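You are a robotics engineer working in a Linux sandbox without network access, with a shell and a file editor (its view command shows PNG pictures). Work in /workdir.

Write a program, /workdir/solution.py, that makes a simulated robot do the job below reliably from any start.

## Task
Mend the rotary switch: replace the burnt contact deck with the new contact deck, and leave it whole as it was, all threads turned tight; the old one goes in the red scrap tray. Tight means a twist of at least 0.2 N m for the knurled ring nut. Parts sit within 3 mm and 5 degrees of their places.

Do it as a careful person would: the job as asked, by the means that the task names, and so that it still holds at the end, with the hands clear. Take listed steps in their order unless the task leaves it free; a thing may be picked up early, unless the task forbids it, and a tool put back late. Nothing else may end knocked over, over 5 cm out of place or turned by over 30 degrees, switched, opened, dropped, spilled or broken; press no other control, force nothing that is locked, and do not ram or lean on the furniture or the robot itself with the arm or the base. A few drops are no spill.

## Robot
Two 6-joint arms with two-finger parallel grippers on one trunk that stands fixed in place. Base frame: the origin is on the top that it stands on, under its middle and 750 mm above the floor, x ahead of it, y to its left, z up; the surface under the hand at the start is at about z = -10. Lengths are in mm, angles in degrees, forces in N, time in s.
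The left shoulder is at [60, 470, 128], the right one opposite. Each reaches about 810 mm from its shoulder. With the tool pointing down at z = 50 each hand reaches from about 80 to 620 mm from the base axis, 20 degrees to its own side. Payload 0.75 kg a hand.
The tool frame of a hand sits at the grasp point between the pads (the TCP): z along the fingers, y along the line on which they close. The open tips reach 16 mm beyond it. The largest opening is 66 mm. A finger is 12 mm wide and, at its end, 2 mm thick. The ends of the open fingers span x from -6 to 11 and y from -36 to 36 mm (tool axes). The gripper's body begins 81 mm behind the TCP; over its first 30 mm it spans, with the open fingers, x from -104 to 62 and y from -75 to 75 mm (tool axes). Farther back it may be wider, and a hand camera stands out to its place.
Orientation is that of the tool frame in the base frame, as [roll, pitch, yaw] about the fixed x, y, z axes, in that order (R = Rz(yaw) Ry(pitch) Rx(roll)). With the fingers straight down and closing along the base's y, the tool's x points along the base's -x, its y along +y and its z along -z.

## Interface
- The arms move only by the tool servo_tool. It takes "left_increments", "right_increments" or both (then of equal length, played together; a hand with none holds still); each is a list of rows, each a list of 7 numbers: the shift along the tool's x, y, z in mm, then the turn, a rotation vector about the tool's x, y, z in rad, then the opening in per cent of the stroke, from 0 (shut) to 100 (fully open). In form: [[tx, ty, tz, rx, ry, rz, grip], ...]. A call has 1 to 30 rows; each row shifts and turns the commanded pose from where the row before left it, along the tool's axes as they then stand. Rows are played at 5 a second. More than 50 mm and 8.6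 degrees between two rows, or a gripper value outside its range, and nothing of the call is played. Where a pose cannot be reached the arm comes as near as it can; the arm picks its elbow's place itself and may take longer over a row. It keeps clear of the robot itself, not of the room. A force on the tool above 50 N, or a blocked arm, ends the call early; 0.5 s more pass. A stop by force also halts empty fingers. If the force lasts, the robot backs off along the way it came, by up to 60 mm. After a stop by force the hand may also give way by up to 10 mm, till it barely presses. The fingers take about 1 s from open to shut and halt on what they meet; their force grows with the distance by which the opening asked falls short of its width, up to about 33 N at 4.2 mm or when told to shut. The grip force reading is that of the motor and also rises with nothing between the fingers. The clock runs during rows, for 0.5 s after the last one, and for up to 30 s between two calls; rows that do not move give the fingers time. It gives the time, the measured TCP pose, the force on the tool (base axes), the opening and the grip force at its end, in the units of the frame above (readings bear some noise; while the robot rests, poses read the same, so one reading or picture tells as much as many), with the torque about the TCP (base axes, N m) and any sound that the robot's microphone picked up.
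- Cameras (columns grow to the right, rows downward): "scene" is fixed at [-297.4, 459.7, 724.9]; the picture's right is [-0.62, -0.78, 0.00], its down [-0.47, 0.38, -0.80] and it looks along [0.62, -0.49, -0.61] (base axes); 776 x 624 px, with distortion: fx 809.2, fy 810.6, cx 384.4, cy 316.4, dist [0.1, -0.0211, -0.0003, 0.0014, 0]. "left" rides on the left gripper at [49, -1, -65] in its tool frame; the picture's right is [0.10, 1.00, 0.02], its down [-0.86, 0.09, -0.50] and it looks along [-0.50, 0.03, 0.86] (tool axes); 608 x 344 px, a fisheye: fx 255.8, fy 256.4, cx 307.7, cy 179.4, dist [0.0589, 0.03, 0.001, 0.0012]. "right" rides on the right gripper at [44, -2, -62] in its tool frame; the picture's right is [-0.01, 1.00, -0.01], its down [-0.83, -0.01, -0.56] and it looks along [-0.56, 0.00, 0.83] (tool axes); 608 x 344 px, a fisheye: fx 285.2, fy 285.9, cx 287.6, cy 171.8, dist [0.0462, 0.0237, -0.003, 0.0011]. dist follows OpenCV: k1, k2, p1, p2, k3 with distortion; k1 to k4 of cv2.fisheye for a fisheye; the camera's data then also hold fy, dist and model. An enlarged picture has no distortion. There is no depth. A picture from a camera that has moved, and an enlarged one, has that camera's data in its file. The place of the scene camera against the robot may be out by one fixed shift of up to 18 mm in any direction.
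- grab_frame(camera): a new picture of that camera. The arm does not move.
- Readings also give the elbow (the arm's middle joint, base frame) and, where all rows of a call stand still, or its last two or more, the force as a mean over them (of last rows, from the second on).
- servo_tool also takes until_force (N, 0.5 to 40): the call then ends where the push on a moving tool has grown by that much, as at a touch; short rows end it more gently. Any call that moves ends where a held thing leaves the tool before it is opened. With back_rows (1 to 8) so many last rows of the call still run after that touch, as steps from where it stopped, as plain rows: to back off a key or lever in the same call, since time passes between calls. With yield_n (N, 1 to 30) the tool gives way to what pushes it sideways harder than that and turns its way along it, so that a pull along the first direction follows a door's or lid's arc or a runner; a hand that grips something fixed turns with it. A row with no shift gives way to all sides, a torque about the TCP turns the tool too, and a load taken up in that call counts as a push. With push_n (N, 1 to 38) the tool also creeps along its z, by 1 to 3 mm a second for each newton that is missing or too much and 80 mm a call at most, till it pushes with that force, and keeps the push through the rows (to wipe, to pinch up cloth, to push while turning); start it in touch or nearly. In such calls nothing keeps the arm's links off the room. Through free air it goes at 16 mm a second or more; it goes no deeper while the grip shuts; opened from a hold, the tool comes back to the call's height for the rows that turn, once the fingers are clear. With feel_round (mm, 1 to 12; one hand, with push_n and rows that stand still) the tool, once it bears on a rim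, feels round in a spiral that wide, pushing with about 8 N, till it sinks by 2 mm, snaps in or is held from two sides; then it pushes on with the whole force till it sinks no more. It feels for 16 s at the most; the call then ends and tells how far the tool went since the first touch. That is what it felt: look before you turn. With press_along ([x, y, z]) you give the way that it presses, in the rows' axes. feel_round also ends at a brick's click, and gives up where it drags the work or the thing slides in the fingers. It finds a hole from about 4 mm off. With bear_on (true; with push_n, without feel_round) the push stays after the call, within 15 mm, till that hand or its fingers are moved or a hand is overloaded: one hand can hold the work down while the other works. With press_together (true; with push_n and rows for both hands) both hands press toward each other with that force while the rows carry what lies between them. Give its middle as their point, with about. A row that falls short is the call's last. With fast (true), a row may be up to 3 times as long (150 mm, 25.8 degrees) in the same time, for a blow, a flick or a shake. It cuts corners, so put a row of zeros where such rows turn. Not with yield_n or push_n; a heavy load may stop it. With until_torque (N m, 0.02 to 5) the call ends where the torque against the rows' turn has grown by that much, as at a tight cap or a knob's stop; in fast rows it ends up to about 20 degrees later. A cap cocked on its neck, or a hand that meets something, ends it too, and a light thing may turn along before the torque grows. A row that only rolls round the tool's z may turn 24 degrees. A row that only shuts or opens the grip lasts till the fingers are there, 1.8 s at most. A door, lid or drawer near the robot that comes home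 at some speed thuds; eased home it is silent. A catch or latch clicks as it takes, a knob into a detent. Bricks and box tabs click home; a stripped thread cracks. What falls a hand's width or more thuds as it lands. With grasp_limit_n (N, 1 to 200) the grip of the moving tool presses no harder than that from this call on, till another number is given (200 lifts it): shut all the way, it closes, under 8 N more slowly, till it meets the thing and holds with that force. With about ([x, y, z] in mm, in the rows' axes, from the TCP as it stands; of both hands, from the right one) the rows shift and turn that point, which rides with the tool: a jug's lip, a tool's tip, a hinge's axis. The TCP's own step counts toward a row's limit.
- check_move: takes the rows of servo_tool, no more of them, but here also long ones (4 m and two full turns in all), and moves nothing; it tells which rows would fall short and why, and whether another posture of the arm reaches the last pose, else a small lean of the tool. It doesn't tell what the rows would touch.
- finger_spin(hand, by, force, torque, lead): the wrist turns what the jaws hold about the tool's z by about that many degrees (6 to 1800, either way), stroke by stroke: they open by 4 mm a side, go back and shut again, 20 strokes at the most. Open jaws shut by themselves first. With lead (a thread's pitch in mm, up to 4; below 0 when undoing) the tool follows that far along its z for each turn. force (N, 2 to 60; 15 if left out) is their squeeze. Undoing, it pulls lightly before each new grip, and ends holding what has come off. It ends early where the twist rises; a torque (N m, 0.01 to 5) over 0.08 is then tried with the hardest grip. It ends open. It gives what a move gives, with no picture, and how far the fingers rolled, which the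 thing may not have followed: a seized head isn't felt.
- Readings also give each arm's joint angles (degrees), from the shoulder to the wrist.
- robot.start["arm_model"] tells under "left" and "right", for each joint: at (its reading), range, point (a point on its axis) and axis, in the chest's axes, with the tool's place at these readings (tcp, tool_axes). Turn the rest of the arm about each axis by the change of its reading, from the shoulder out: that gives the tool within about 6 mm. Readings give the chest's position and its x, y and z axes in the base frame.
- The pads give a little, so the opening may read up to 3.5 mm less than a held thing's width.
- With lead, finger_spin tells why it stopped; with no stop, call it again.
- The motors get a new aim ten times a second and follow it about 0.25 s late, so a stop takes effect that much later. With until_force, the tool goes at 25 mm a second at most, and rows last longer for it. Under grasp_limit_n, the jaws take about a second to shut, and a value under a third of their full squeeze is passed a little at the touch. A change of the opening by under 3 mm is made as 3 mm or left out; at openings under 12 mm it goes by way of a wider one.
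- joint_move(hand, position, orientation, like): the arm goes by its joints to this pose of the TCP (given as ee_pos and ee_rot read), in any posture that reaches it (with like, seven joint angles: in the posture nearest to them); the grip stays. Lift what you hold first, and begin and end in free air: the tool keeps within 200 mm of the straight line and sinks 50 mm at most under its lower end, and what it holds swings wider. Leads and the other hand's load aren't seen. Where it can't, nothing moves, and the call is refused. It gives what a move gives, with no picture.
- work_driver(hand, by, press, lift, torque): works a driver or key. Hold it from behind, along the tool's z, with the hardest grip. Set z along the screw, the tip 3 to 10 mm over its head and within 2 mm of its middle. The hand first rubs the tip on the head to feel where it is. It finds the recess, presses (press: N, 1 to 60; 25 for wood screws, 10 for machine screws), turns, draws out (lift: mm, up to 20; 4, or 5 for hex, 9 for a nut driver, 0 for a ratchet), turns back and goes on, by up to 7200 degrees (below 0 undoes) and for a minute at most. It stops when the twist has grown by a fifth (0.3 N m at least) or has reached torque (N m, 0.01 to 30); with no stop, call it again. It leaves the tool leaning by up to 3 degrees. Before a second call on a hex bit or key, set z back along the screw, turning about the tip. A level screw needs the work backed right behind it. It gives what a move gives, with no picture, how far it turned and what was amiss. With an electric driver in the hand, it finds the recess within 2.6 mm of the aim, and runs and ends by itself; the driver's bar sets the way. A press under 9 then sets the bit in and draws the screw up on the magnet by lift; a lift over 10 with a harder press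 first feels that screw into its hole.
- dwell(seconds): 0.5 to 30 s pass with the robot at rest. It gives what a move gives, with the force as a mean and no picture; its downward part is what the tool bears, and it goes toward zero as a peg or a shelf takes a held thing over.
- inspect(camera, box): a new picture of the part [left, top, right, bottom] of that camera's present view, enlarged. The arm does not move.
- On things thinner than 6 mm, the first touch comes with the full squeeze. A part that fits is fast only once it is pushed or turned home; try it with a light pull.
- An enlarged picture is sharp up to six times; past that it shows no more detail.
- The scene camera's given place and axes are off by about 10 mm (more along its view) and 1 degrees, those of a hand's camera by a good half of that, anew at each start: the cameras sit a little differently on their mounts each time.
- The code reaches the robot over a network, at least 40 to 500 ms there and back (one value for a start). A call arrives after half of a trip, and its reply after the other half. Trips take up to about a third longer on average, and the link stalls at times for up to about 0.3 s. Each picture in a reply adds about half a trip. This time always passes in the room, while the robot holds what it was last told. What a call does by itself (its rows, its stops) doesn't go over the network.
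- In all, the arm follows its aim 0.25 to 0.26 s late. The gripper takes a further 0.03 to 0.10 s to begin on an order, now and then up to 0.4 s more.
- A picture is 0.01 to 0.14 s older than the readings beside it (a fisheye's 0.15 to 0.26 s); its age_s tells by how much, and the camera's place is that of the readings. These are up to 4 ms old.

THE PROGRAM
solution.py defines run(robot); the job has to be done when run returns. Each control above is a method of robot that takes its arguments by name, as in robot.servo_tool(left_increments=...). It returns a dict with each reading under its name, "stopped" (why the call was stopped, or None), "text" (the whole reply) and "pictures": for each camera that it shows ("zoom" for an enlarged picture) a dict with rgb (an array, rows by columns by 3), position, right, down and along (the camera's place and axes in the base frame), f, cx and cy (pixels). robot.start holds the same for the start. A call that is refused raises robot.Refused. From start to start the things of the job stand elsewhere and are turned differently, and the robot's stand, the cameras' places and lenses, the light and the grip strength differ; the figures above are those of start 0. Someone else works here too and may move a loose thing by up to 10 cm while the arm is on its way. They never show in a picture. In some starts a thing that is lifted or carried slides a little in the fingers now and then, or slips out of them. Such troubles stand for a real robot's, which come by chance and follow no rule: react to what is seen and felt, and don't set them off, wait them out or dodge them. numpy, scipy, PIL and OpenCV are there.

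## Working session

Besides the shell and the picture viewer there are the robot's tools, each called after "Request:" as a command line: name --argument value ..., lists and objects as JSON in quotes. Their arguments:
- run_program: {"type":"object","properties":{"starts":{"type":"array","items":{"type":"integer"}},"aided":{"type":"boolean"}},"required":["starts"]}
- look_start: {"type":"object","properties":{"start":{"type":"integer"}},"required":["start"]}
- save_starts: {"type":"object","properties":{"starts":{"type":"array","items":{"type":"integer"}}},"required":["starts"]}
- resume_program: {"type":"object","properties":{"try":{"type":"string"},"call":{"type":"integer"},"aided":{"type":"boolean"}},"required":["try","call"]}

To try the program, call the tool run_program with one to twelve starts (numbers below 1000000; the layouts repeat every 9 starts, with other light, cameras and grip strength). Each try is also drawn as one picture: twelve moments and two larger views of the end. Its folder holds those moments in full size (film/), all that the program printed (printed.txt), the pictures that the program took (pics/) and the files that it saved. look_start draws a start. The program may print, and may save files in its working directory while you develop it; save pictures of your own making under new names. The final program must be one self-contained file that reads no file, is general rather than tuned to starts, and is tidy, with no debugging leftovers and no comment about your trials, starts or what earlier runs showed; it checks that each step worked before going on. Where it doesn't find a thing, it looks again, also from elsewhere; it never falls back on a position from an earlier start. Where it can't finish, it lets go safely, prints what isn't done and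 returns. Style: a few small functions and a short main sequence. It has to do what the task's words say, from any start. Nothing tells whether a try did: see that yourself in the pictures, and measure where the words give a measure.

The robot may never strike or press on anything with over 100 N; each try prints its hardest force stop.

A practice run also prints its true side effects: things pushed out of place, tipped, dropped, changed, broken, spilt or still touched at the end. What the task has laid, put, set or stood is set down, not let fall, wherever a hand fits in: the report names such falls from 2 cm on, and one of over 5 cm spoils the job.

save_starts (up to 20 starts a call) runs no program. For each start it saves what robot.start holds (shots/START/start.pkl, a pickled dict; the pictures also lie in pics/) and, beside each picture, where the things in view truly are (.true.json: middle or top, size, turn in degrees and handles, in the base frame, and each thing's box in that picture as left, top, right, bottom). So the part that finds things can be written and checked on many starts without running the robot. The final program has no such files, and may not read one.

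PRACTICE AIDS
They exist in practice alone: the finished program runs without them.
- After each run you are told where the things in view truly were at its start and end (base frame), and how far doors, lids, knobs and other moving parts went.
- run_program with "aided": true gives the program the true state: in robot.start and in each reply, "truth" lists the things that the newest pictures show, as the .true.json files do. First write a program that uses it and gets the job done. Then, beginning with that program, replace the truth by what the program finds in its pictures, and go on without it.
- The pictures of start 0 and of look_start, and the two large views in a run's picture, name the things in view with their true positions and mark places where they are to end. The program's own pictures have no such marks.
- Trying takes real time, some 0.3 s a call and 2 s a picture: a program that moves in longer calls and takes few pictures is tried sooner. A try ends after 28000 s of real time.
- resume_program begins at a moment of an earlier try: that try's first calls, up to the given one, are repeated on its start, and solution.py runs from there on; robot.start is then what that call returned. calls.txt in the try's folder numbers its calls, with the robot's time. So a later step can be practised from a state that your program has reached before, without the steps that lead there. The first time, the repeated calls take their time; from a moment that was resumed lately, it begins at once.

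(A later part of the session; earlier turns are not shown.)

```bash
cd /workdir; grep -e heard -e stop runs/015_start1/printed.txt; grep -v -e '^  #' -e '    glide' runs/015_start1/printed.txt | cut -c1-150 | awk '/^   turn/{printf "%s/%s ",$2,$3; next}{print}'; cp runs/015_start1/k?.pkl data/tear1
```

```text
  #1 l t679.4 [294.0, 71.5, 102.2] [-174.1, -4.3, -146.4] F [8.2, -14.0, -1.8] M [-0.42, -0.14, 0.14] w 40.0 stops so far: 1, the hardest at 102 N
  #2 l t681.1 [293.4, 82.9, 91.4] [-175.8, -2.5, -165.9] F [-0.2, -1.6, 5.1] M [-0.2, -0.08, 0.09] w 40.0 stops so far: 1, the hardest at 102 N
  #3 l t682.2 [287.1, 81.3, 88.9] [-176.2, -3.3, -168.7] F [1.3, -2.0, 3.4] M [-0.34, -0.08, 0.06] w 40.0 stops so far: 1, the hardest at 102 N
  #4 l t683.6 [287.4, 86.0, 86.0] [-177.1, -3.1, -169.7] F [4.8, -8.0, 0.3] M [-0.36, -0.12, 0.08] w 40.0 stops so far: 1, the hardest at 102 N
  #5 l t684.7 [294.4, 86.5, 86.3] [-176.5, -1.9, -169.6] F [-0.8, -1.4, -3.8] M [0.16, 0.15, 0.03] w 40.0 stops so far: 1, the hardest at 102 N
  #6 l t685.8 [292.9, 87.7, 86.9] [-177.2, -1.9, -170.0] F [-3.2, 5.2, -6.7] M [-0.33, -0.23, 0.04] w 40.0 stops so far: 1, the hardest at 102 N
  #7 l t686.9 [292.8, 87.3, 88.7] [-179.4, -3.3, -126.0] F [1.7, -2.1, -2.3] M [0.34, 0.14, -0.03] w 40.0 stops so far: 1, the hardest at 102 N
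  #8 l t688.5 [292.8, 87.3, 88.7] [-179.4, -3.3, -125.4] F [-1.5, 4.7, 0.4] M [-0.42, -0.17, 0.01] w 10.4 stops so far: 1, the hardest at 102 N
  #9 l t689.4 [292.8, 87.3, 88.7] [-179.4, -3.3, -125.4] F [0.6, -0.5, 0.5] M [-0.19, -0.13, 0.24] w 10.4 stops so far: 1, the hardest at 102 N
  #10 l t690.3 [292.8, 87.4, 88.7] [-179.4, -3.3, -125.8] F [-2.8, 3.3, 0.4] M [-0.16, -0.16, 0.37] w 10.4 stops so far: 1, the hardest at 102 N
  #11 l t691.2 [292.9, 87.4, 88.7] [-179.3, -3.3, -126.7] F [0.5, -3.0, 0.4] M [0.02, -0.09, 0.4] w 10.4 stops so far: 1, the hardest at 102 N
  #12 l t692.1 [292.9, 87.4, 88.7] [-179.3, -3.3, -127.5] F [1.4, -3.9, 0.5] M [0.03, 0.0, 0.42] w 10.4 stops so far: 1, the hardest at 102 N
  #13 l t693.0 [292.9, 87.2, 88.8] [-179.0, -3.3, -131.5] F [4.7, -9.0, 0.8] M [0.4, 0.18, 0.38] w 10.7 stops so far: 1, the hardest at 102 N
  #14 l t694.1 [293.0, 87.1, 88.8] [-178.8, -3.3, -135.9] F [2.1, -3.2, -0.4] M [-0.31, -0.25, 0.32] w 10.7 stops so far: 1, the hardest at 102 N
  #15 l t695.0 [293.0, 87.0, 88.8] [-178.5, -3.2, -139.6] F [3.4, -3.1, 0.5] M [0.04, -0.02, 0.35] w 10.7 stops so far: 1, the hardest at 102 N
  #16 l t696.0 [293.3, 87.1, 88.8] [-178.3, -3.1, -143.7] F [-0.5, 1.7, -1.2] M [0.22, 0.33, 0.33] w 10.7 stops so far: 1, the hardest at 102 N
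  #17 l t696.9 [293.6, 87.2, 88.7] [-178.0, -2.9, -147.9] F [0.8, 0.2, -1.8] M [0.34, 0.33, 0.29] w 10.7 stops so far: 1, the hardest at 102 N
  #18 l t697.9 [294.0, 87.2, 88.7] [-177.8, -2.8, -152.2] F [1.5, -3.7, -1.0] M [0.33, 0.32, 0.26] w 10.4 stops so far: 1, the hardest at 102 N
  #19 l t698.8 [294.4, 87.1, 88.7] [-177.5, -2.6, -155.6] F [3.6, -5.6, 0.0] M [0.41, 0.34, 0.33] w 10.4 stops so far: 1, the hardest at 102 N
  #20 l t699.7 [294.7, 87.0, 88.7] [-177.3, -2.4, -159.0] F [1.2, -1.2, -2.9] M [0.22, 0.35, 0.49] w 10.7 stops so far: 1, the hardest at 102 N
  #21 l t700.6 [295.2, 86.8, 88.7] [-177.1, -2.1, -163.2] F [1.0, -2.5, -2.0] M [0.3, 0.38, 0.44] w 10.7 stops so far: 1, the hardest at 102 N
  #22 l t701.6 [295.5, 86.7, 88.7] [-176.9, -1.8, -167.3] F [2.3, -1.2, -1.3] M [0.38, 0.34, 0.43] w 10.7 stops so far: 1, the hardest at 102 N
  #23 l t702.6 [295.8, 86.4, 88.9] [-176.7, -1.5, -171.5] F [1.1, -0.8, -4.8] M [0.15, 0.04, 0.38] w 10.7 stops so far: 1, the hardest at 102 N
  #24 l t703.6 [296.0, 86.1, 88.9] [-176.5, -1.3, -175.7] F [2.8, -3.3, -2.5] M [0.51, 0.16, 0.27] w 10.7 stops so far: 1, the hardest at 102 N
  #25 l t704.5 [296.1, 85.9, 89.0] [-176.4, -0.9, -179.2] F [2.9, -0.3, -5.9] M [0.31, 0.25, 0.4] w 10.7 stops so far: 1, the hardest at 102 N
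  #26 l t705.4 [295.5, 85.6, 89.1] [-176.2, -0.7, 176.3] F [6.1, -7.3, -1.0] M [-0.23, -0.23, 0.32] w 10.4 stops so far: 1, the hardest at 102 N
  #27 l t706.3 [295.4, 85.4, 89.2] [-176.2, -0.5, 173.0] F [3.4, -3.5, -4.1] M [0.3, 0.21, 0.53] w 10.7 stops so far: 1, the hardest at 102 N
  #28 l t707.2 [295.3, 85.1, 89.2] [-176.1, -0.2, 169.0] F [1.3, -1.6, -3.1] M [0.2, 0.12, 0.45] w 10.7 stops so far: 1, the hardest at 102 N
  #29 l t708.2 [294.9, 85.1, 89.1] [-176.1, 0.1, 164.5] F [0.5, 0.5, -3.3] M [-0.46, -0.29, 0.46] w 10.7 stops so far: 1, the hardest at 102 N
  #30 l t709.1 [294.5, 85.0, 89.1] [-176.2, 0.3, 160.5] F [0.7, -1.0, -3.1] M [-0.44, -0.3, 0.4] w 10.7 stops so far: 1, the hardest at 102 N
  #31 l t710.4 [293.7, 86.1, 89.2] [-176.4, 0.1, 159.1] F [2.6, -2.5, -4.0] M [-0.32, -0.22, 0.03] w 39.7 stops so far: 1, the hardest at 102 N
  #32 l t712.3 [286.7, 86.3, 124.4] [-177.0, -3.8, -164.6] F [-0.9, 0.6, -9.2] M [-0.26, -0.33, 0.0] w 39.7 stops so far: 1, the hardest at 102 N
  #33 l t713.8 [295.8, 87.5, 110.7] [-176.9, -0.7, -171.6] F [0.4, -2.8, 5.1] M [0.26, 0.29, 0.02] w 39.7 stops so far: 1, the hardest at 102 N
  #36 l t716.4 [296.1, 86.9, 110.2] [-176.9, -0.7, -171.6] F [1.7, -2.4, 6.1] M [0.31, 0.3, 0.01] w 42.9 stops so far: 1, the hardest at 102 N
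  #37 l t717.9 [297.0, 91.3, 142.0] [-177.5, -0.7, -169.9] F [-1.3, 0.8, -7.8] M [-0.36, -0.08, -0.04] w 42.9 stops so far: 1, the hardest at 102 N
  #38 l t720.0 [168.4, 169.4, 146.9] [-174.0, -3.6, -153.8] F [5.9, -11.3, 3.1] M [0.32, 0.26, -0.01] w 42.9 stops so far: 1, the hardest at 102 N
  #39 l t722.9 [173.2, 172.0, 56.8] [-175.8, 1.5, -178.2] F [-0.5, -2.1, 5.4] M [0.32, 0.21, 0.1] w 42.9 stops so far: 1, the hardest at 102 N
  #42 l t727.2 [177.4, 234.9, 28.1] [-176.6, -3.6, -178.6] F [5.1, -11.1, -2.1] M [0.31, 0.23, -0.06] w 42.9 stops so far: 1, the hardest at 102 N
  #43 l t729.1 [199.3, 226.5, 48.0] [-173.9, -1.0, -177.2] F [-1.9, 0.2, -8.0] M [-0.36, -0.16, 0.09] w 42.9 stops so far: 1, the hardest at 102 N
  #44 l t730.7 [213.6, 232.1, 44.4] [-175.6, -0.1, -177.1] F [-6.6, 8.1, -1.0] M [-0.28, -0.22, 0.07] w 42.9 stops so far: 1, the hardest at 102 N
  #45 l t732.0 [202.7, 214.8, 39.6] [-175.8, -2.6, -174.3] F [-5.8, 9.5, -0.4] M [-0.14, -0.19, -0.04] w 42.9 stops so far: 1, the hardest at 102 N
  #46 l t733.3 [204.3, 239.5, 25.9] [-178.1, -2.9, -177.1] F [3.5, -7.6, 0.0] M [0.0, 0.12, 0.11] w 42.9 stops so far: 1, the hardest at 102 N
  #47 l t734.8 [209.4, 219.4, 32.0] [-175.9, -2.0, -177.1] F [-5.1, 7.5, 2.4] M [0.29, 0.27, 0.01] w 42.9 stops so far: 1, the hardest at 102 N
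  #48 l t736.0 [209.6, 233.7, 20.0] [-177.4, -2.0, -175.4] F [1.9, -2.8, 6.3] M [0.29, 0.33, 0.1] w 42.9 stops so far: 1, the hardest at 102 N
  #49 l t737.3 [213.8, 220.5, 27.3] [-176.3, -1.2, -179.6] F [-6.5, 9.2, -0.1] M [-0.39, -0.16, 0.13] w 42.9 stops so far: 1, the hardest at 102 N
  #50 l t738.4 [211.1, 233.1, 21.5] [-177.2, -1.7, -176.0] F [6.3, -10.2, -2.0] M [0.36, 0.19, -0.17] w 42.9 stops so far: 1, the hardest at 102 N
  #51 l t739.7 [213.4, 218.7, 27.0] [-176.3, -1.7, -177.1] F [-5.1, 9.2, 0.0] M [-0.39, -0.2, 0.15] w 42.9 stops so far: 1, the hardest at 102 N
  #52 l t741.2 [213.5, 218.8, 27.1] [-176.4, -1.7, -177.3] F [-5.5, 8.9, 0.1] M [-0.35, -0.19, 0.13] w 11.9 stops so far: 1, the hardest at 102 N
  #53 l t743.0 [219.7, 223.9, 53.7] [-176.3, -1.1, -176.9] F [-1.0, 0.3, -8.3] M [-0.35, -0.15, 0.08] w 11.9 stops so far: 1, the hardest at 102 N
  #56 l t746.6 [220.6, 233.5, 143.3] [-176.7, -0.6, -176.5] F [-0.7, -0.9, -8.4] M [-0.33, -0.12, 0.01] w 11.9 stops so far: 1, the hardest at 102 N
  #57 l t749.0 [299.5, 73.5, 154.8] [-173.9, -4.9, -147.5] F [-8.3, 14.1, -5.2] M [-0.24, -0.3, -0.05] w 11.9 stops so far: 1, the hardest at 102 N
  #58 l t751.5 [397.4, 122.3, 140.1] [-176.0, 0.8, -169.6] F [-11.6, 13.0, -4.8] M [-0.33, -0.21, 0.06] w 11.9 stops so far: 1, the hardest at 102 N
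  #59 l t755.6 [282.5, 99.4, 132.2] [-176.9, -4.5, -172.5] F [-7.8, 12.5, -3.9] M [-0.29, -0.3, -0.03] w 11.9 stops so far: 1, the hardest at 102 N
  #60 l t757.1 [286.8, 94.5, 127.2] [-178.0, -3.3, -170.2] F [-8.0, 13.0, -3.6] M [-0.4, -0.11, 0.05] w 11.9 stops so far: 1, the hardest at 102 N
  #61 l t758.7 [299.9, 85.9, 129.8] [-177.3, -1.9, -170.3] F [-9.5, 13.0, -5.3] M [-0.38, -0.11, 0.05] w 11.9 stops so far: 1, the hardest at 102 N
  #62 l t759.8 [301.8, 84.8, 130.2] [-177.4, -1.5, -170.3] F [-8.7, 15.0, -5.2] M [-0.31, -0.24, -0.02] w 11.9 stops so far: 1, the hardest at 102 N
  #63 l t761.1 [303.3, 79.0, 133.4] [-176.7, -1.5, -170.3] F [-8.3, 14.2, -2.5] M [0.36, 0.14, -0.08] w 11.9 stops so far: 1, the hardest at 102 N
  #66 l t763.8 [300.4, 75.5, 133.5] [-176.3, -1.6, -170.4] F [0.9, 0.2, 2.6] M [-0.01, -0.13, -0.05] w 11.9 stops so far: 1, the hardest at 102 N
  #67 l t765.4 [315.3, 97.7, 114.0] [-177.9, -2.5, -167.2] F [8.5, -13.4, 2.1] M [0.4, 0.18, -0.05] w 11.9 stops so far: 1, the hardest at 102 N
  #68 l t767.1 [295.9, 74.2, 129.9] [-176.3, -2.2, -170.6] F [-6.0, 10.9, -5.8] M [-0.27, -0.29, 0.01] w 11.9 stops so far: 1, the hardest at 102 N
  #69 l t768.2 [302.0, 78.6, 128.5] [-176.4, -1.9, -169.8] F [7.8, -11.9, 2.8] M [0.36, 0.14, -0.06] w 11.9 stops so far: 1, the hardest at 102 N
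  #70 l t769.3 [295.6, 74.4, 129.0] [-176.4, -2.0, -170.7] F [2.0, -3.1, 1.5] M [0.14, 0.04, -0.05] w 11.9 stops so far: 1, the hardest at 102 N
  #71 l t770.4 [296.6, 79.6, 123.7] [-177.1, -2.3, -170.1] F [7.9, -12.8, 2.7] M [0.25, 0.07, -0.09] w 11.9 stops so far: 1, the hardest at 102 N
  #72 l t771.4 [296.4, 79.8, 123.3] [-177.2, -2.3, -170.1] F [3.2, -3.7, 0.0] M [0.01, -0.02, 0.0] w 11.9 stops so far: 1, the hardest at 102 N
  #73 l t772.3 [296.4, 79.5, 123.3] [-177.1, -2.3, -170.1] F [6.8, -8.5, 3.4] M [0.35, 0.16, -0.01] w 11.9 stops so far: 1, the hardest at 102 N
  #74 l t773.2 [296.7, 79.0, 122.7] [-176.9, -2.2, -170.1] F [5.6, -7.0, 3.4] M [0.32, 0.17, -0.03] w 11.9 stops so far: 1, the hardest at 102 N
  #75 l t774.1 [296.6, 78.6, 122.0] [-176.8, -2.2, -170.1] F [4.8, -6.8, 4.7] M [0.33, 0.16, -0.04] w 11.9 stops so far: 1, the hardest at 102 N
  #76 l t775.0 [296.8, 78.2, 121.5] [-176.6, -2.1, -170.1] F [4.4, -5.0, 7.5] M [0.41, 0.15, -0.09] w 11.9 stops so far: 1, the hardest at 102 N
  #77 l t775.9 [296.9, 78.0, 121.4] [-176.5, -2.0, -170.1] F [7.6, -8.8, 12.1] M [0.63, 0.2, -0.08] w 11.9 stops so far: 1, the hardest at 102 N
  #80 l t778.8 [294.6, 81.2, 123.6] [-177.6, -2.6, -170.1] F [-1.6, 3.6, -7.6] M [-0.25, -0.28, -0.06] w 11.9 stops so far: 1, the hardest at 102 N
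  #81 l t780.0 [294.6, 79.2, 123.9] [-177.0, -2.7, -170.1] F [7.2, -11.7, 2.7] M [0.27, 0.27, 0.0] w 11.9 stops so far: 1, the hardest at 102 N
  #82 l t781.1 [295.4, 79.7, 122.8] [-177.1, -2.3, -170.1] F [7.7, -11.2, 1.6] M [0.19, 0.21, -0.04] w 11.9 stops so far: 1, the hardest at 102 N
  #83 l t782.6 [296.0, 81.3, 122.9] [-177.4, -2.3, -170.1] F [0.3, -1.5, -3.4] M [-0.1, -0.09, 0.0] w 11.9 stops so far: 1, the hardest at 102 N
  #84 l t783.7 [295.8, 77.4, 127.0] [-176.8, -2.1, -170.4] F [-3.6, 8.6, -5.4] M [-0.14, -0.03, 0.05] w 11.9 stops so far: 1, the hardest at 102 N
  #85 l t784.9 [296.5, 78.4, 124.2] [-176.7, -2.0, -170.3] F [8.0, -13.0, 2.3] M [0.28, 0.28, -0.04] w 11.9 stops so far: 1, the hardest at 102 N
  #86 l t785.8 [296.4, 78.6, 124.0] [-176.8, -2.1, -170.2] F [-2.5, 2.7, -4.3] M [-0.28, -0.25, 0.03] w 11.9 stops so far: 1, the hardest at 102 N
  #87 l t786.7 [296.4, 78.6, 124.0] [-176.8, -2.1, -170.2] F [0.9, -1.0, -0.2] M [0.16, 0.03, 0.01] w 11.9 stops so far: 1, the hardest at 102 N
  #88 l t787.6 [296.6, 78.3, 124.0] [-176.7, -2.0, -170.2] F [1.1, -0.8, 1.8] M [0.34, 0.19, -0.04] w 11.9 stops so far: 1, the hardest at 102 N
  #89 l t788.5 [297.6, 77.1, 122.6] [-176.3, -1.8, -170.2] F [4.8, -7.3, 4.3] M [0.35, 0.17, 0.0] w 11.9 stops so far: 1, the hardest at 102 N
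  #90 l t789.4 [297.6, 76.8, 121.9] [-176.1, -1.8, -170.2] F [4.1, -5.8, 4.7] M [0.37, 0.2, -0.03] w 11.9 stops so far: 1, the hardest at 102 N
  #91 l t790.4 [297.8, 76.5, 121.5] [-176.0, -1.7, -170.2] F [3.7, -4.9, 4.7] M [0.37, 0.19, -0.02] w 11.9 stops so far: 1, the hardest at 102 N
  #92 l t791.3 [297.9, 76.2, 120.9] [-175.9, -1.7, -170.2] F [2.9, -4.0, 4.8] M [0.35, 0.14, -0.03] w 11.9 stops so far: 1, the hardest at 102 N
  #93 l t792.2 [298.0, 76.6, 119.4] [-175.9, -1.7, -170.2] F [3.6, -4.4, 6.1] M [0.36, 0.17, -0.02] w 11.9 stops so far: 1, the hardest at 102 N
  #94 l t793.1 [297.9, 76.6, 117.4] [-175.7, -1.6, -170.1] F [2.9, -6.0, 5.4] M [0.35, 0.14, -0.01] w 11.9 stops so far: 1, the hardest at 102 N
  #95 l t794.0 [298.0, 76.5, 117.1] [-175.7, -1.6, -170.1] F [1.2, -1.0, 5.2] M [0.4, 0.16, -0.01] w 11.9 stops so far: 1, the hardest at 102 N
  #96 l t794.9 [297.9, 76.5, 114.6] [-175.6, -1.5, -170.1] F [1.7, -2.3, 5.8] M [0.35, 0.19, 0.0] w 11.9 stops so far: 1, the hardest at 102 N
  #97 l t795.9 [298.2, 75.9, 112.8] [-175.7, -1.5, -170.1] F [2.1, -2.2, 5.4] M [0.38, 0.16, -0.02] w 11.9 stops so far: 1, the hardest at 102 N
  #98 l t796.8 [297.8, 76.0, 111.3] [-175.6, -1.5, -170.1] F [3.1, -3.2, 8.4] M [0.45, 0.17, -0.04] w 11.9 stops so far: 1, the hardest at 102 N
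  #99 l t797.7 [297.9, 75.9, 111.2] [-175.6, -1.5, -170.1] F [2.7, -3.1, 11.6] M [0.64, 0.31, -0.05] w 11.9 stops so far: 1, the hardest at 102 N
  #102 l t800.8 [297.2, 76.8, 120.4] [-176.4, -2.0, -169.7] F [8.3, -14.7, -13.2] M [-0.77, -0.64, 0.02] w 12.2 stops so far: 1, the hardest at 102 N
  #103 l t801.9 [297.1, 76.8, 120.6] [-176.3, -2.0, -169.7] F [13.9, -24.2, -1.7] M [0.13, 0.0, -0.09] w 11.9 stops so far: 1, the hardest at 102 N
  #104 l t803.0 [294.6, 80.8, 124.4] [-176.8, -2.3, -169.4] F [8.6, -13.6, -0.3] M [-0.23, -0.27, -0.05] w 11.9 stops so far: 1, the hardest at 102 N
  #105 l t804.0 [292.7, 83.2, 124.6] [-177.4, -2.5, -169.5] F [1.3, -0.7, -3.4] M [-0.02, -0.09, -0.07] w 11.9 stops so far: 1, the hardest at 102 N
  #106 l t804.9 [292.8, 83.0, 124.6] [-177.4, -2.5, -169.5] F [4.3, -5.6, 0.7] M [0.35, 0.22, -0.07] w 11.9 stops so far: 1, the hardest at 102 N
  #107 l t805.8 [293.4, 82.2, 124.6] [-177.1, -2.4, -169.5] F [6.9, -8.0, 2.5] M [0.33, 0.18, -0.01] w 11.9 stops so far: 1, the hardest at 102 N
  #108 l t806.7 [293.7, 81.6, 124.0] [-176.9, -2.3, -169.5] F [7.5, -8.2, 4.0] M [0.39, 0.22, -0.06] w 11.9 stops so far: 1, the hardest at 102 N
  #109 l t807.6 [293.7, 81.6, 121.9] [-176.8, -2.3, -169.4] F [6.2, -7.9, 3.3] M [0.39, 0.17, -0.07] w 11.9 stops so far: 1, the hardest at 102 N
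  #110 l t808.5 [293.8, 81.2, 121.7] [-176.7, -2.2, -169.4] F [8.5, -10.7, 8.8] M [0.47, 0.24, -0.07] w 11.9 stops so far: 1, the hardest at 102 N
  #111 l t809.5 [293.8, 81.2, 121.6] [-176.6, -2.2, -169.4] F [7.3, -10.2, 9.6] M [0.49, 0.23, -0.09] w 11.9 stops so far: 1, the hardest at 102 N
  #112 l t810.4 [293.7, 81.2, 121.6] [-176.4, -2.1, -169.4] F [7.5, -9.3, 12.0] M [0.53, 0.26, -0.08] w 11.9 stops so far: 1, the hardest at 102 N
  #115 l t813.3 [292.1, 86.0, 126.1] [-177.9, -2.8, -169.4] F [-2.8, 1.7, -6.8] M [-0.32, -0.26, 0.08] w 11.9 stops so far: 1, the hardest at 102 N
  #116 l t814.4 [291.6, 83.6, 127.8] [-177.5, -2.6, -169.7] F [-5.3, 7.5, -3.5] M [0.28, 0.32, 0.0] w 11.9 stops so far: 1, the hardest at 102 N
  #117 l t815.5 [296.4, 82.0, 127.9] [-176.6, -2.1, -169.4] F [-4.9, 5.2, -0.3] M [0.28, 0.28, 0.03] w 11.9 stops so far: 1, the hardest at 102 N
  #118 l t816.6 [297.6, 79.5, 128.2] [-175.8, -1.8, -169.6] F [0.4, 1.0, 2.5] M [0.31, 0.26, 0.02] w 11.9 stops so far: 1, the hardest at 102 N
  #119 l t817.8 [294.6, 80.0, 127.6] [-176.5, -2.0, -169.8] F [-6.8, 11.6, -2.4] M [-0.28, -0.21, 0.04] w 11.9 stops so far: 1, the hardest at 102 N
  #120 l t818.9 [295.9, 81.6, 127.1] [-176.6, -2.3, -169.8] F [-6.4, 9.3, -0.9] M [0.13, -0.07, 0.05] w 11.9 stops so far: 1, the hardest at 102 N
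  #121 l t819.8 [296.8, 81.3, 127.0] [-176.6, -2.3, -169.7] F [-9.6, 12.5, -4.7] M [-0.26, -0.28, 0.04] w 11.9 stops so far: 1, the hardest at 102 N
  #122 l t820.7 [296.8, 81.3, 126.8] [-176.6, -2.3, -169.7] F [-4.7, 8.9, 0.1] M [0.17, 0.0, -0.07] w 11.9 stops so far: 1, the hardest at 102 N
  #123 l t821.6 [297.1, 80.8, 125.7] [-176.6, -2.3, -169.7] F [-1.5, 5.1, 1.8] M [0.35, 0.14, -0.03] w 11.9 stops so far: 1, the hardest at 102 N
  #124 l t822.6 [297.4, 79.7, 125.3] [-176.3, -2.2, -169.7] F [0.7, -0.3, 5.4] M [0.38, 0.11, -0.05] w 11.9 stops so far: 1, the hardest at 102 N
  #125 l t823.5 [298.0, 78.9, 124.4] [-176.2, -2.1, -169.7] F [2.1, -1.9, 6.4] M [0.39, 0.16, -0.07] w 11.9 stops so far: 1, the hardest at 102 N
  #126 l t824.4 [298.1, 78.8, 121.7] [-176.2, -2.1, -169.7] F [1.2, -0.6, 14.6] M [0.45, 0.25, -0.04] w 11.9 stops so far: 1, the hardest at 102 N
  #129 l t827.3 [293.1, 80.4, 125.5] [-177.7, -2.4, -169.7] F [-1.2, 3.5, -8.0] M [-0.34, -0.23, 0.0] w 11.9 stops so far: 1, the hardest at 102 N
  #130 l t828.4 [295.0, 79.0, 124.6] [-177.0, -2.1, -169.5] F [8.8, -12.2, 2.4] M [0.28, 0.33, -0.05] w 11.9 stops so far: 1, the hardest at 102 N
  #131 l t829.5 [295.2, 77.6, 124.7] [-176.6, -2.0, -169.7] F [9.6, -13.2, 1.7] M [0.4, 0.16, 0.0] w 11.9 stops so far: 1, the hardest at 102 N
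  #132 l t830.7 [293.8, 78.1, 123.5] [-176.8, -2.2, -169.3] F [9.0, -12.6, -0.3] M [-0.22, -0.15, -0.01] w 11.9 stops so far: 1, the hardest at 102 N
  #133 l t831.8 [293.7, 78.7, 122.5] [-177.0, -2.2, -169.2] F [8.7, -14.8, -0.5] M [-0.27, -0.24, 0.03] w 11.9 stops so far: 1, the hardest at 102 N
  #134 l t832.9 [292.4, 79.5, 123.3] [-177.0, -2.5, -169.7] F [8.8, -14.7, 0.1] M [-0.01, -0.13, 0.04] w 11.9 stops so far: 1, the hardest at 102 N
  #135 l t834.4 [292.5, 79.0, 123.1] [-176.7, -2.5, -169.7] F [-2.5, 4.9, -1.0] M [-0.12, -0.19, 0.02] w 11.9 stops so far: 1, the hardest at 102 N
  #136 l t835.4 [292.4, 78.9, 123.1] [-176.7, -2.6, -169.7] F [2.4, -3.2, 4.7] M [0.38, 0.13, -0.07] w 11.9 stops so far: 1, the hardest at 102 N
  #137 l t836.3 [292.9, 78.0, 122.3] [-176.4, -2.4, -169.7] F [2.8, -3.2, 5.9] M [0.36, 0.17, -0.06] w 11.9 stops so far: 1, the hardest at 102 N
  #138 l t837.2 [292.8, 78.1, 121.7] [-176.4, -2.4, -169.7] F [4.4, -6.5, 13.1] M [0.64, 0.21, -0.01] w 11.9 stops so far: 1, the hardest at 102 N
  #141 l t840.2 [292.8, 78.5, 129.8] [-176.9, -2.7, -169.8] F [-3.2, 4.5, -7.5] M [-0.35, -0.19, 0.06] w 11.9 stops so far: 1, the hardest at 102 N
  #142 l t841.3 [294.3, 75.9, 128.9] [-176.1, -2.2, -169.8] F [1.7, -0.8, 5.0] M [0.3, 0.27, -0.02] w 11.9 stops so far: 1, the hardest at 102 N
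  #143 l t842.4 [293.0, 78.2, 125.8] [-176.7, -2.4, -169.8] F [2.1, -4.5, 4.3] M [0.03, 0.03, 0.02] w 11.9 stops so far: 1, the hardest at 102 N
  #144 l t843.5 [293.7, 78.7, 125.4] [-176.8, -2.1, -169.9] F [-7.6, 9.8, -2.8] M [0.15, 0.23, -0.01] w 11.9 stops so far: 1, the hardest at 102 N
  #145 l t844.7 [294.1, 78.1, 125.6] [-176.6, -2.0, -169.8] F [-2.1, 2.3, 0.6] M [0.37, 0.19, -0.07] w 11.9 stops so far: 1, the hardest at 102 N
  #146 l t845.8 [294.1, 78.1, 125.6] [-176.6, -2.1, -169.6] F [-3.8, 3.3, -1.7] M [-0.22, -0.24, -0.05] w 11.9 stops so far: 1, the hardest at 102 N
  #147 l t846.7 [294.1, 78.2, 124.2] [-176.5, -2.1, -169.6] F [3.0, -6.1, 4.2] M [0.41, 0.12, -0.06] w 11.9 stops so far: 1, the hardest at 102 N
  #148 l t847.6 [294.1, 77.9, 123.5] [-176.5, -2.0, -169.6] F [3.3, -5.4, 4.8] M [0.42, 0.12, -0.07] w 11.9 stops so far: 1, the hardest at 102 N
  #149 l t848.6 [294.2, 77.7, 122.4] [-176.3, -2.0, -169.6] F [2.5, -5.8, 5.3] M [0.41, 0.12, -0.06] w 11.9 stops so far: 1, the hardest at 102 N
  #150 l t849.5 [294.5, 77.2, 122.2] [-176.2, -1.9, -169.5] F [-0.1, 1.9, 3.6] M [0.03, 0.09, -0.02] w 11.9 stops so far: 1, the hardest at 102 N
  #151 l t850.4 [294.7, 77.3, 121.5] [-176.2, -1.9, -169.5] F [3.8, -3.4, 10.8] M [0.44, 0.33, -0.02] w 11.9 stops so far: 1, the hardest at 102 N
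  #152 l t851.3 [294.7, 77.3, 121.5] [-176.2, -1.9, -169.5] F [1.6, -1.4, 11.2] M [0.53, 0.36, -0.02] w 11.9 stops so far: 1, the hardest at 102 N
  #155 l t854.2 [295.1, 83.0, 130.2] [-177.0, -2.0, -169.5] F [-0.6, -0.5, -7.9] M [-0.36, -0.16, 0.05] w 11.9 stops so far: 1, the hardest at 102 N
  #156 l t855.3 [297.1, 80.7, 130.2] [-176.2, -1.7, -169.6] F [-3.5, 3.6, 0.6] M [0.33, 0.2, 0.01] w 11.9 stops so far: 1, the hardest at 102 N
  #157 l t856.5 [297.2, 80.8, 127.3] [-176.3, -2.3, -169.7] F [-1.7, 1.1, 3.4] M [0.02, -0.06, 0.01] w 11.9 stops so far: 1, the hardest at 102 N
  #158 l t857.6 [297.0, 80.9, 123.2] [-177.1, -2.8, -169.7] F [-9.0, 14.2, -4.4] M [-0.31, -0.23, 0.07] w 11.9 stops so far: 1, the hardest at 102 N
  #159 l t858.7 [297.0, 79.4, 123.5] [-177.1, -1.8, -169.8] F [6.7, -10.5, -0.2] M [0.29, 0.3, -0.06] w 11.9 stops so far: 1, the hardest at 102 N
  #160 l t859.8 [297.4, 79.6, 123.6] [-177.0, -2.0, -169.8] F [5.7, -11.2, -1.7] M [-0.17, -0.2, 0.04] w 11.9 stops so far: 1, the hardest at 102 N
  #161 l t861.5 [296.8, 80.0, 121.5] [-177.0, -2.2, -169.8] F [0.9, -2.4, 7.6] M [0.44, 0.08, 0.0] w 11.9 stops so far: 1, the hardest at 102 N
  #162 l t862.5 [296.8, 79.9, 121.5] [-177.0, -2.2, -169.8] F [3.3, -4.9, 11.1] M [0.59, 0.18, -0.05] w 11.9 stops so far: 1, the hardest at 102 N
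  #165 l t865.4 [295.8, 81.0, 129.2] [-177.3, -2.6, -169.8] F [3.8, -6.8, -1.6] M [0.22, 0.05, 0.0] w 11.9 stops so far: 1, the hardest at 102 N
  #166 l t866.5 [296.7, 79.2, 127.8] [-176.5, -2.3, -169.8] F [3.6, -3.5, 4.8] M [0.38, 0.17, -0.04] w 11.9 stops so far: 1, the hardest at 102 N
  #167 l t867.6 [295.1, 79.7, 124.0] [-176.6, -2.2, -169.8] F [4.3, -7.1, 4.8] M [0.32, 0.28, -0.04] w 11.9 stops so far: 1, the hardest at 102 N
  #168 l t868.7 [296.7, 82.7, 123.9] [-177.0, -2.4, -169.8] F [-3.2, 2.4, -3.8] M [-0.25, -0.16, 0.07] w 11.9 stops so far: 1, the hardest at 102 N
  #169 l t869.9 [299.7, 79.7, 128.8] [-176.2, -2.0, -169.8] F [-7.3, 11.4, -6.1] M [-0.37, -0.19, 0.02] w 11.9 stops so far: 1, the hardest at 102 N
  #170 l t871.0 [294.7, 78.6, 126.6] [-176.5, -2.2, -169.8] F [3.6, -3.9, 2.7] M [-0.28, -0.14, -0.02] w 11.9 stops so far: 1, the hardest at 102 N
  #171 l t872.1 [294.9, 78.3, 124.3] [-176.6, -2.2, -169.8] F [2.0, -2.8, 5.7] M [0.3, 0.25, -0.05] w 11.9 stops so far: 1, the hardest at 102 N
  #172 l t873.0 [295.2, 78.0, 122.4] [-176.6, -2.2, -169.8] F [1.7, -2.9, 6.8] M [0.33, 0.19, -0.07] w 11.9 stops so far: 1, the hardest at 102 N
  #173 l t874.0 [295.0, 78.4, 121.5] [-176.6, -2.2, -169.8] F [6.1, -7.7, 13.1] M [0.51, 0.36, -0.07] w 11.9 stops so far: 1, the hardest at 102 N
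  #176 l t876.5 [295.0, 78.4, 121.5] [-176.5, -2.1, -169.8] F [6.0, -7.2, 15.8] M [0.68, 0.31, -0.07] w 11.9 stops so far: 1, the hardest at 102 N
  #177 l t877.4 [295.0, 78.4, 121.4] [-176.4, -2.1, -169.8] F [6.1, -7.1, 17.8] M [0.7, 0.32, -0.07] w 11.9 stops so far: 1, the hardest at 102 N
  #178 l t878.3 [295.0, 78.3, 121.4] [-176.3, -2.1, -169.8] F [5.1, -6.0, 16.8] M [0.73, 0.33, -0.04] w 11.9 stops so far: 1, the hardest at 102 N
  #179 l t879.2 [295.0, 78.3, 121.4] [-176.2, -2.0, -169.8] F [5.0, -6.2, 19.0] M [0.78, 0.38, -0.09] w 11.9 stops so far: 1, the hardest at 102 N
  #180 l t880.1 [295.0, 78.3, 121.4] [-176.2, -2.0, -169.8] F [1.1, -1.9, 17.3] M [0.75, 0.36, -0.11] w 11.9 stops so far: 1, the hardest at 102 N
  #181 l t881.0 [295.1, 78.0, 121.4] [-176.1, -2.0, -169.8] F [2.4, -2.5, 19.5] M [0.77, 0.42, -0.04] w 11.9 stops so far: 1, the hardest at 102 N
  #184 l t884.3 [294.3, 77.9, 111.9] [-176.9, -2.6, -169.6] F [2.6, -4.0, 6.1] M [0.41, 0.16, -0.03] w 39.7 heard: thud, thud stops so far: 1, the hardest at 102 N
  #185 l t886.1 [291.6, 88.4, 133.5] [-177.5, -2.1, -169.8] F [5.9, -7.5, -3.3] M [-0.35, -0.08, 0.0] w 39.7 stops so far: 1, the hardest at 102 N
24.42/0.24 25.02/0.37 25.12/0.4 25.32/0.42 25.33/0.38 24.94/0.32 25.25/0.35 25.15/0.33 24.95/0.29 24.66/0.26 25.26/0.33 25.86/0.49 25.66/0.44 25.55/0.43 25.35/0.38 25.14/0.27 25.63/0.4 25.13/0.32 25.82/0.53 25.81/0.45 25.3/0.46 25.29/0.4 see 0.77 [-0.54 -0.68 -0.05 -0.16  0.13 -0.02] tool [ -0.35   3.78 113.6 ] [-0.22  1.01]
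found knob 0.8009087443351746 0.0 [ 1.44 -1.29 -1.74  0.    0.    0.  ]
grip [ 0.74  4.59  1.34 -0.09 -0.33 -0.31]
held knob 0.12 [ 0.75  7.3   1.62  0.04 -0.33 -0.39] on switch [-151.26  -59.28   24.63    0.61   -0.28   -6.56]
held knob 0.2 [ 1.51  7.21  2.02  0.03 -0.46 -0.25] on switch [  1.96   7.16 103.86   0.74  -0.02  -0.09]
     direct 0.73 [  2.08   7.31 103.71   0.57  -0.05   0.03]
SAVED knob 65
TRY 0 0 [ 0.26  0.11 94.25 -0.04  0.37  0.15]
   lower [ 0.34 -0.1  93.85 -0.04  0.37  0.15] [ 6.8 -8.5  3.4]
   lower [ 0.98  0.2  93.22  0.06  0.17  0.15] [ 5.6 -7.   3.4]
   lower [ 1.42  0.06 92.51  0.06  0.07  0.15] [ 4.8 -6.8  4.7]
   lower [ 1.95  0.27 91.98  0.16 -0.13  0.14] [ 4.4 -5.   7.5]
   lower [ 2.22  0.41 91.86  0.26 -0.23  0.14] [ 7.6 -8.8 12.1]
held knob 0.15 [ 1.01  7.17  1.74  0.04 -0.44 -0.2 ] on switch [ 2.27  1.   92.14  0.23 -0.23  0.09]
     direct 0.92 [ 2.    0.48 91.8   0.31 -0.29  0.15]
TRY 1.2 0 [ 1.69  0.56 94.97  0.22 -0.02 -0.11]
   lower [ 1.43  0.41 94.78  0.13  0.07 -0.  ] [ 0.9 -1.  -0.2]
   lower [ 1.81  0.64 94.76  0.23 -0.03 -0.01] [ 1.1 -0.8  1.8]
   lower [ 3.33  1.62 93.31  0.42 -0.43 -0.02] [ 4.8 -7.3  4.3]
   lower [ 3.74  1.59 92.58  0.42 -0.63 -0.02] [ 4.1 -5.8  4.7]
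   lower [ 4.12  1.81 92.16  0.52 -0.73 -0.02] [ 3.7 -4.9  4.7]
   lower [ 4.48  1.88 91.55  0.52 -0.83 -0.02] [ 2.9 -4.   4.8]
   lower [ 4.1   2.02 90.05  0.52 -0.83 -0.02] [ 3.6 -4.4  6.1]
   lower [ 4.2   1.97 88.02  0.63 -1.03  0.07] [ 2.9 -6.   5.4]
   lower [ 4.31  2.06 87.72  0.63 -1.03  0.07] [ 1.2 -1.   5.2]
   lower [ 4.36  2.02 85.21  0.73 -1.13  0.06] [ 1.7 -2.3  5.8]
   lower [ 4.93  2.25 83.42  0.73 -1.03  0.06] [ 2.1 -2.2  5.4]
   lower [ 4.85  1.87 81.91  0.73 -1.13  0.06] [ 3.1 -3.2  8.4]
   lower [ 4.96  1.96 81.81  0.73 -1.13  0.06] [ 2.7 -3.1 11.6]
held knob 0.19 [ 0.18  7.28  0.78  0.05 -0.37  0.33] on switch [ 4.92  2.74 82.77  0.67 -1.14 -0.47]
     direct 0.88 [ 4.63  2.68 82.46  0.7  -1.17 -0.47]
TRY -1.2 0 [-1.01 -0.53 96.14 -0.09  0.04  0.27]
   lower [-3.72 -2.19 96.43 -0.3   0.64  0.18] [ 4.3 -5.6  0.7]
   lower [-2.7  -1.62 96.39 -0.2   0.34  0.18] [ 6.9 -8.   2.5]
   lower [-1.96 -1.33 95.76 -0.1   0.14  0.17] [ 7.5 -8.2  4. ]
   lower [-1.9  -1.34 93.64 -0.09  0.04  0.27] [ 6.2 -7.9  3.3]
   lower [-1.44 -1.23 93.43  0.01 -0.06  0.27] [  8.5 -10.7   8.8]
   lower [-1.39 -1.23 93.31  0.01 -0.16  0.27] [  7.3 -10.2   9.6]
   lower [-1.29 -1.27 93.29  0.11 -0.36  0.26] [ 7.5 -9.3 12. ]
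held knob 0.17 [-0.04  7.34  0.71  0.04 -0.37  0.4 ] on switch [-1.36 -1.06 93.35  0.1  -0.36  0.2 ]
     direct 0.93 [-1.65 -1.12 93.21  0.13 -0.42  0.21]
TRY 0 1.2 [-1.66  1.1  98.89 -0.12 -0.15 -0.19]
   lower [-1.26  1.95 98.59 -0.11 -0.15 -0.09] [-4.7  8.9  0.1]
   lower [-0.73  2.2  97.49 -0.11 -0.15 -0.09] [-1.5  5.1  1.8]
   lower [ 0.56  2.44 97.05 -0.01 -0.45 -0.09] [ 0.7 -0.3  5.4]
   lower [ 1.47  3.01 96.13  0.09 -0.55 -0.1 ] [ 2.1 -1.9  6.4]
   lower [ 1.58  3.1  93.43  0.09 -0.55 -0.1 ] [ 1.2 -0.6 14.6]
held knob 0.14 [-0.3   7.33  0.71  0.03 -0.36  0.43] on switch [ 1.58  3.35 93.33  0.08 -0.54 -0.13]
     direct 0.82 [ 1.4   3.49 93.19 -0.1  -0.58 -0.06]
TRY 0 -1.2 [-0.14 -2.47 95.14 -0.32  0.26 -0.12]
   lower [ 0.62 -2.58 94.91 -0.42 -0.04 -0.11] [ 2.4 -3.2  4.7]
   lower [ 1.73 -2.07 94.06 -0.22 -0.34 -0.12] [ 2.8 -3.2  5.9]
   lower [ 1.62 -2.16 93.46 -0.22 -0.34 -0.12] [ 4.4 -6.5 13.1]
held knob 0.2 [-0.89  7.32  0.48  0.04 -0.32  0.3 ] on switch [ 1.63 -1.59 93.68 -0.26 -0.34  0.02]
     direct 0.94 [ 1.36 -1.79 93.45 -0.25 -0.39  0.09]
TRY 2.2 0 [ 1.66 -0.14 97.6   0.04 -0.15  0.1 ]
   lower [ 1.92 -0.11 95.49  0.14 -0.25  0.09] [ 3.3 -5.4  4.8]
   lower [ 2.23 -0.03 94.36  0.14 -0.45  0.09] [ 2.5 -5.8  5.3]
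   lower [ 2.82  0.26 94.15  0.25 -0.55  0.19] [-0.1  1.9  3.6]
   lower [ 2.74  0.47 93.45  0.25 -0.55  0.19] [ 3.8 -3.4 10.8]
   lower [ 2.74  0.47 93.45  0.25 -0.55  0.19] [ 1.6 -1.4 11.2]
held knob 0.18 [ 0.17  7.28  0.78  0.04 -0.39  0.25] on switch [ 2.91 -0.46 93.15  0.32 -0.55  0.23]
     direct 0.92 [ 2.6  -0.73 93.09  0.37 -0.59  0.3 ]
TRY 0 2.2 [ 0.34  2.35 95.36  0.2   0.26 -0.06]
   lower [-0.02  1.67 93.27 -0.    0.25 -0.05] [ 3.3 -4.9 11.1]
held knob 0.16 [ 1.32  7.25  1.03  0.04 -0.46  0.2 ] on switch [ 0.01  0.56 92.91  0.07  0.25 -0.  ]
     direct 0.91 [-0.27  0.55 92.81  0.15  0.22  0.06]
TRY 0 0 [ 1.36 -1.67 98.05  0.08 -0.25  0.  ]
   lower [ 1.95 -1.23 93.86  0.08 -0.15  0.  ] [ 1.7 -2.9  6.8]
   lower [ 1.53 -1.39 92.96  0.08 -0.15  0.  ] [ 6.1 -7.7 13.1]
held knob 0.18 [ 0.36  7.27  0.74  0.04 -0.4   0.19] on switch [ 1.51 -0.46 93.25  0.02 -0.15  0.01]
     direct 0.93 [ 1.43 -0.55 93.1   0.05 -0.19  0.11]
push [ 1.57 -0.4  93.24  0.12 -0.25  0.  ] [ 6.  -7.2 15.8]
push [ 1.62 -0.4  93.13  0.12 -0.35  0.  ] [ 6.1 -7.1 17.8]
push [ 1.78 -0.41 93.11  0.12 -0.45  0.  ] [ 5.1 -6.  16.8]
push [ 1.83 -0.36 93.1   0.22 -0.55 -0.  ] [ 5.  -6.2 19. ]
push [ 1.83 -0.36 93.1   0.22 -0.55 -0.  ] [ 1.1 -1.9 17.3]
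push [ 2.19 -0.29 93.09  0.22 -0.65 -0.  ] [ 2.4 -2.5 19.5]
held knob 0.16 [ 0.49  7.21  0.81  0.04 -0.41  0.09] on switch [ 2.26 -0.42 93.01  0.22 -0.64  0.1 ]
     direct 0.93 [ 2.15 -0.44 92.9   0.29 -0.66  0.21]
see 0.73 [ 0.05  0.19 -0.1   0.07 -0.01 -0.14] tool [ -2.12  -0.73 136.9 ] [-0.82  0.02]
```

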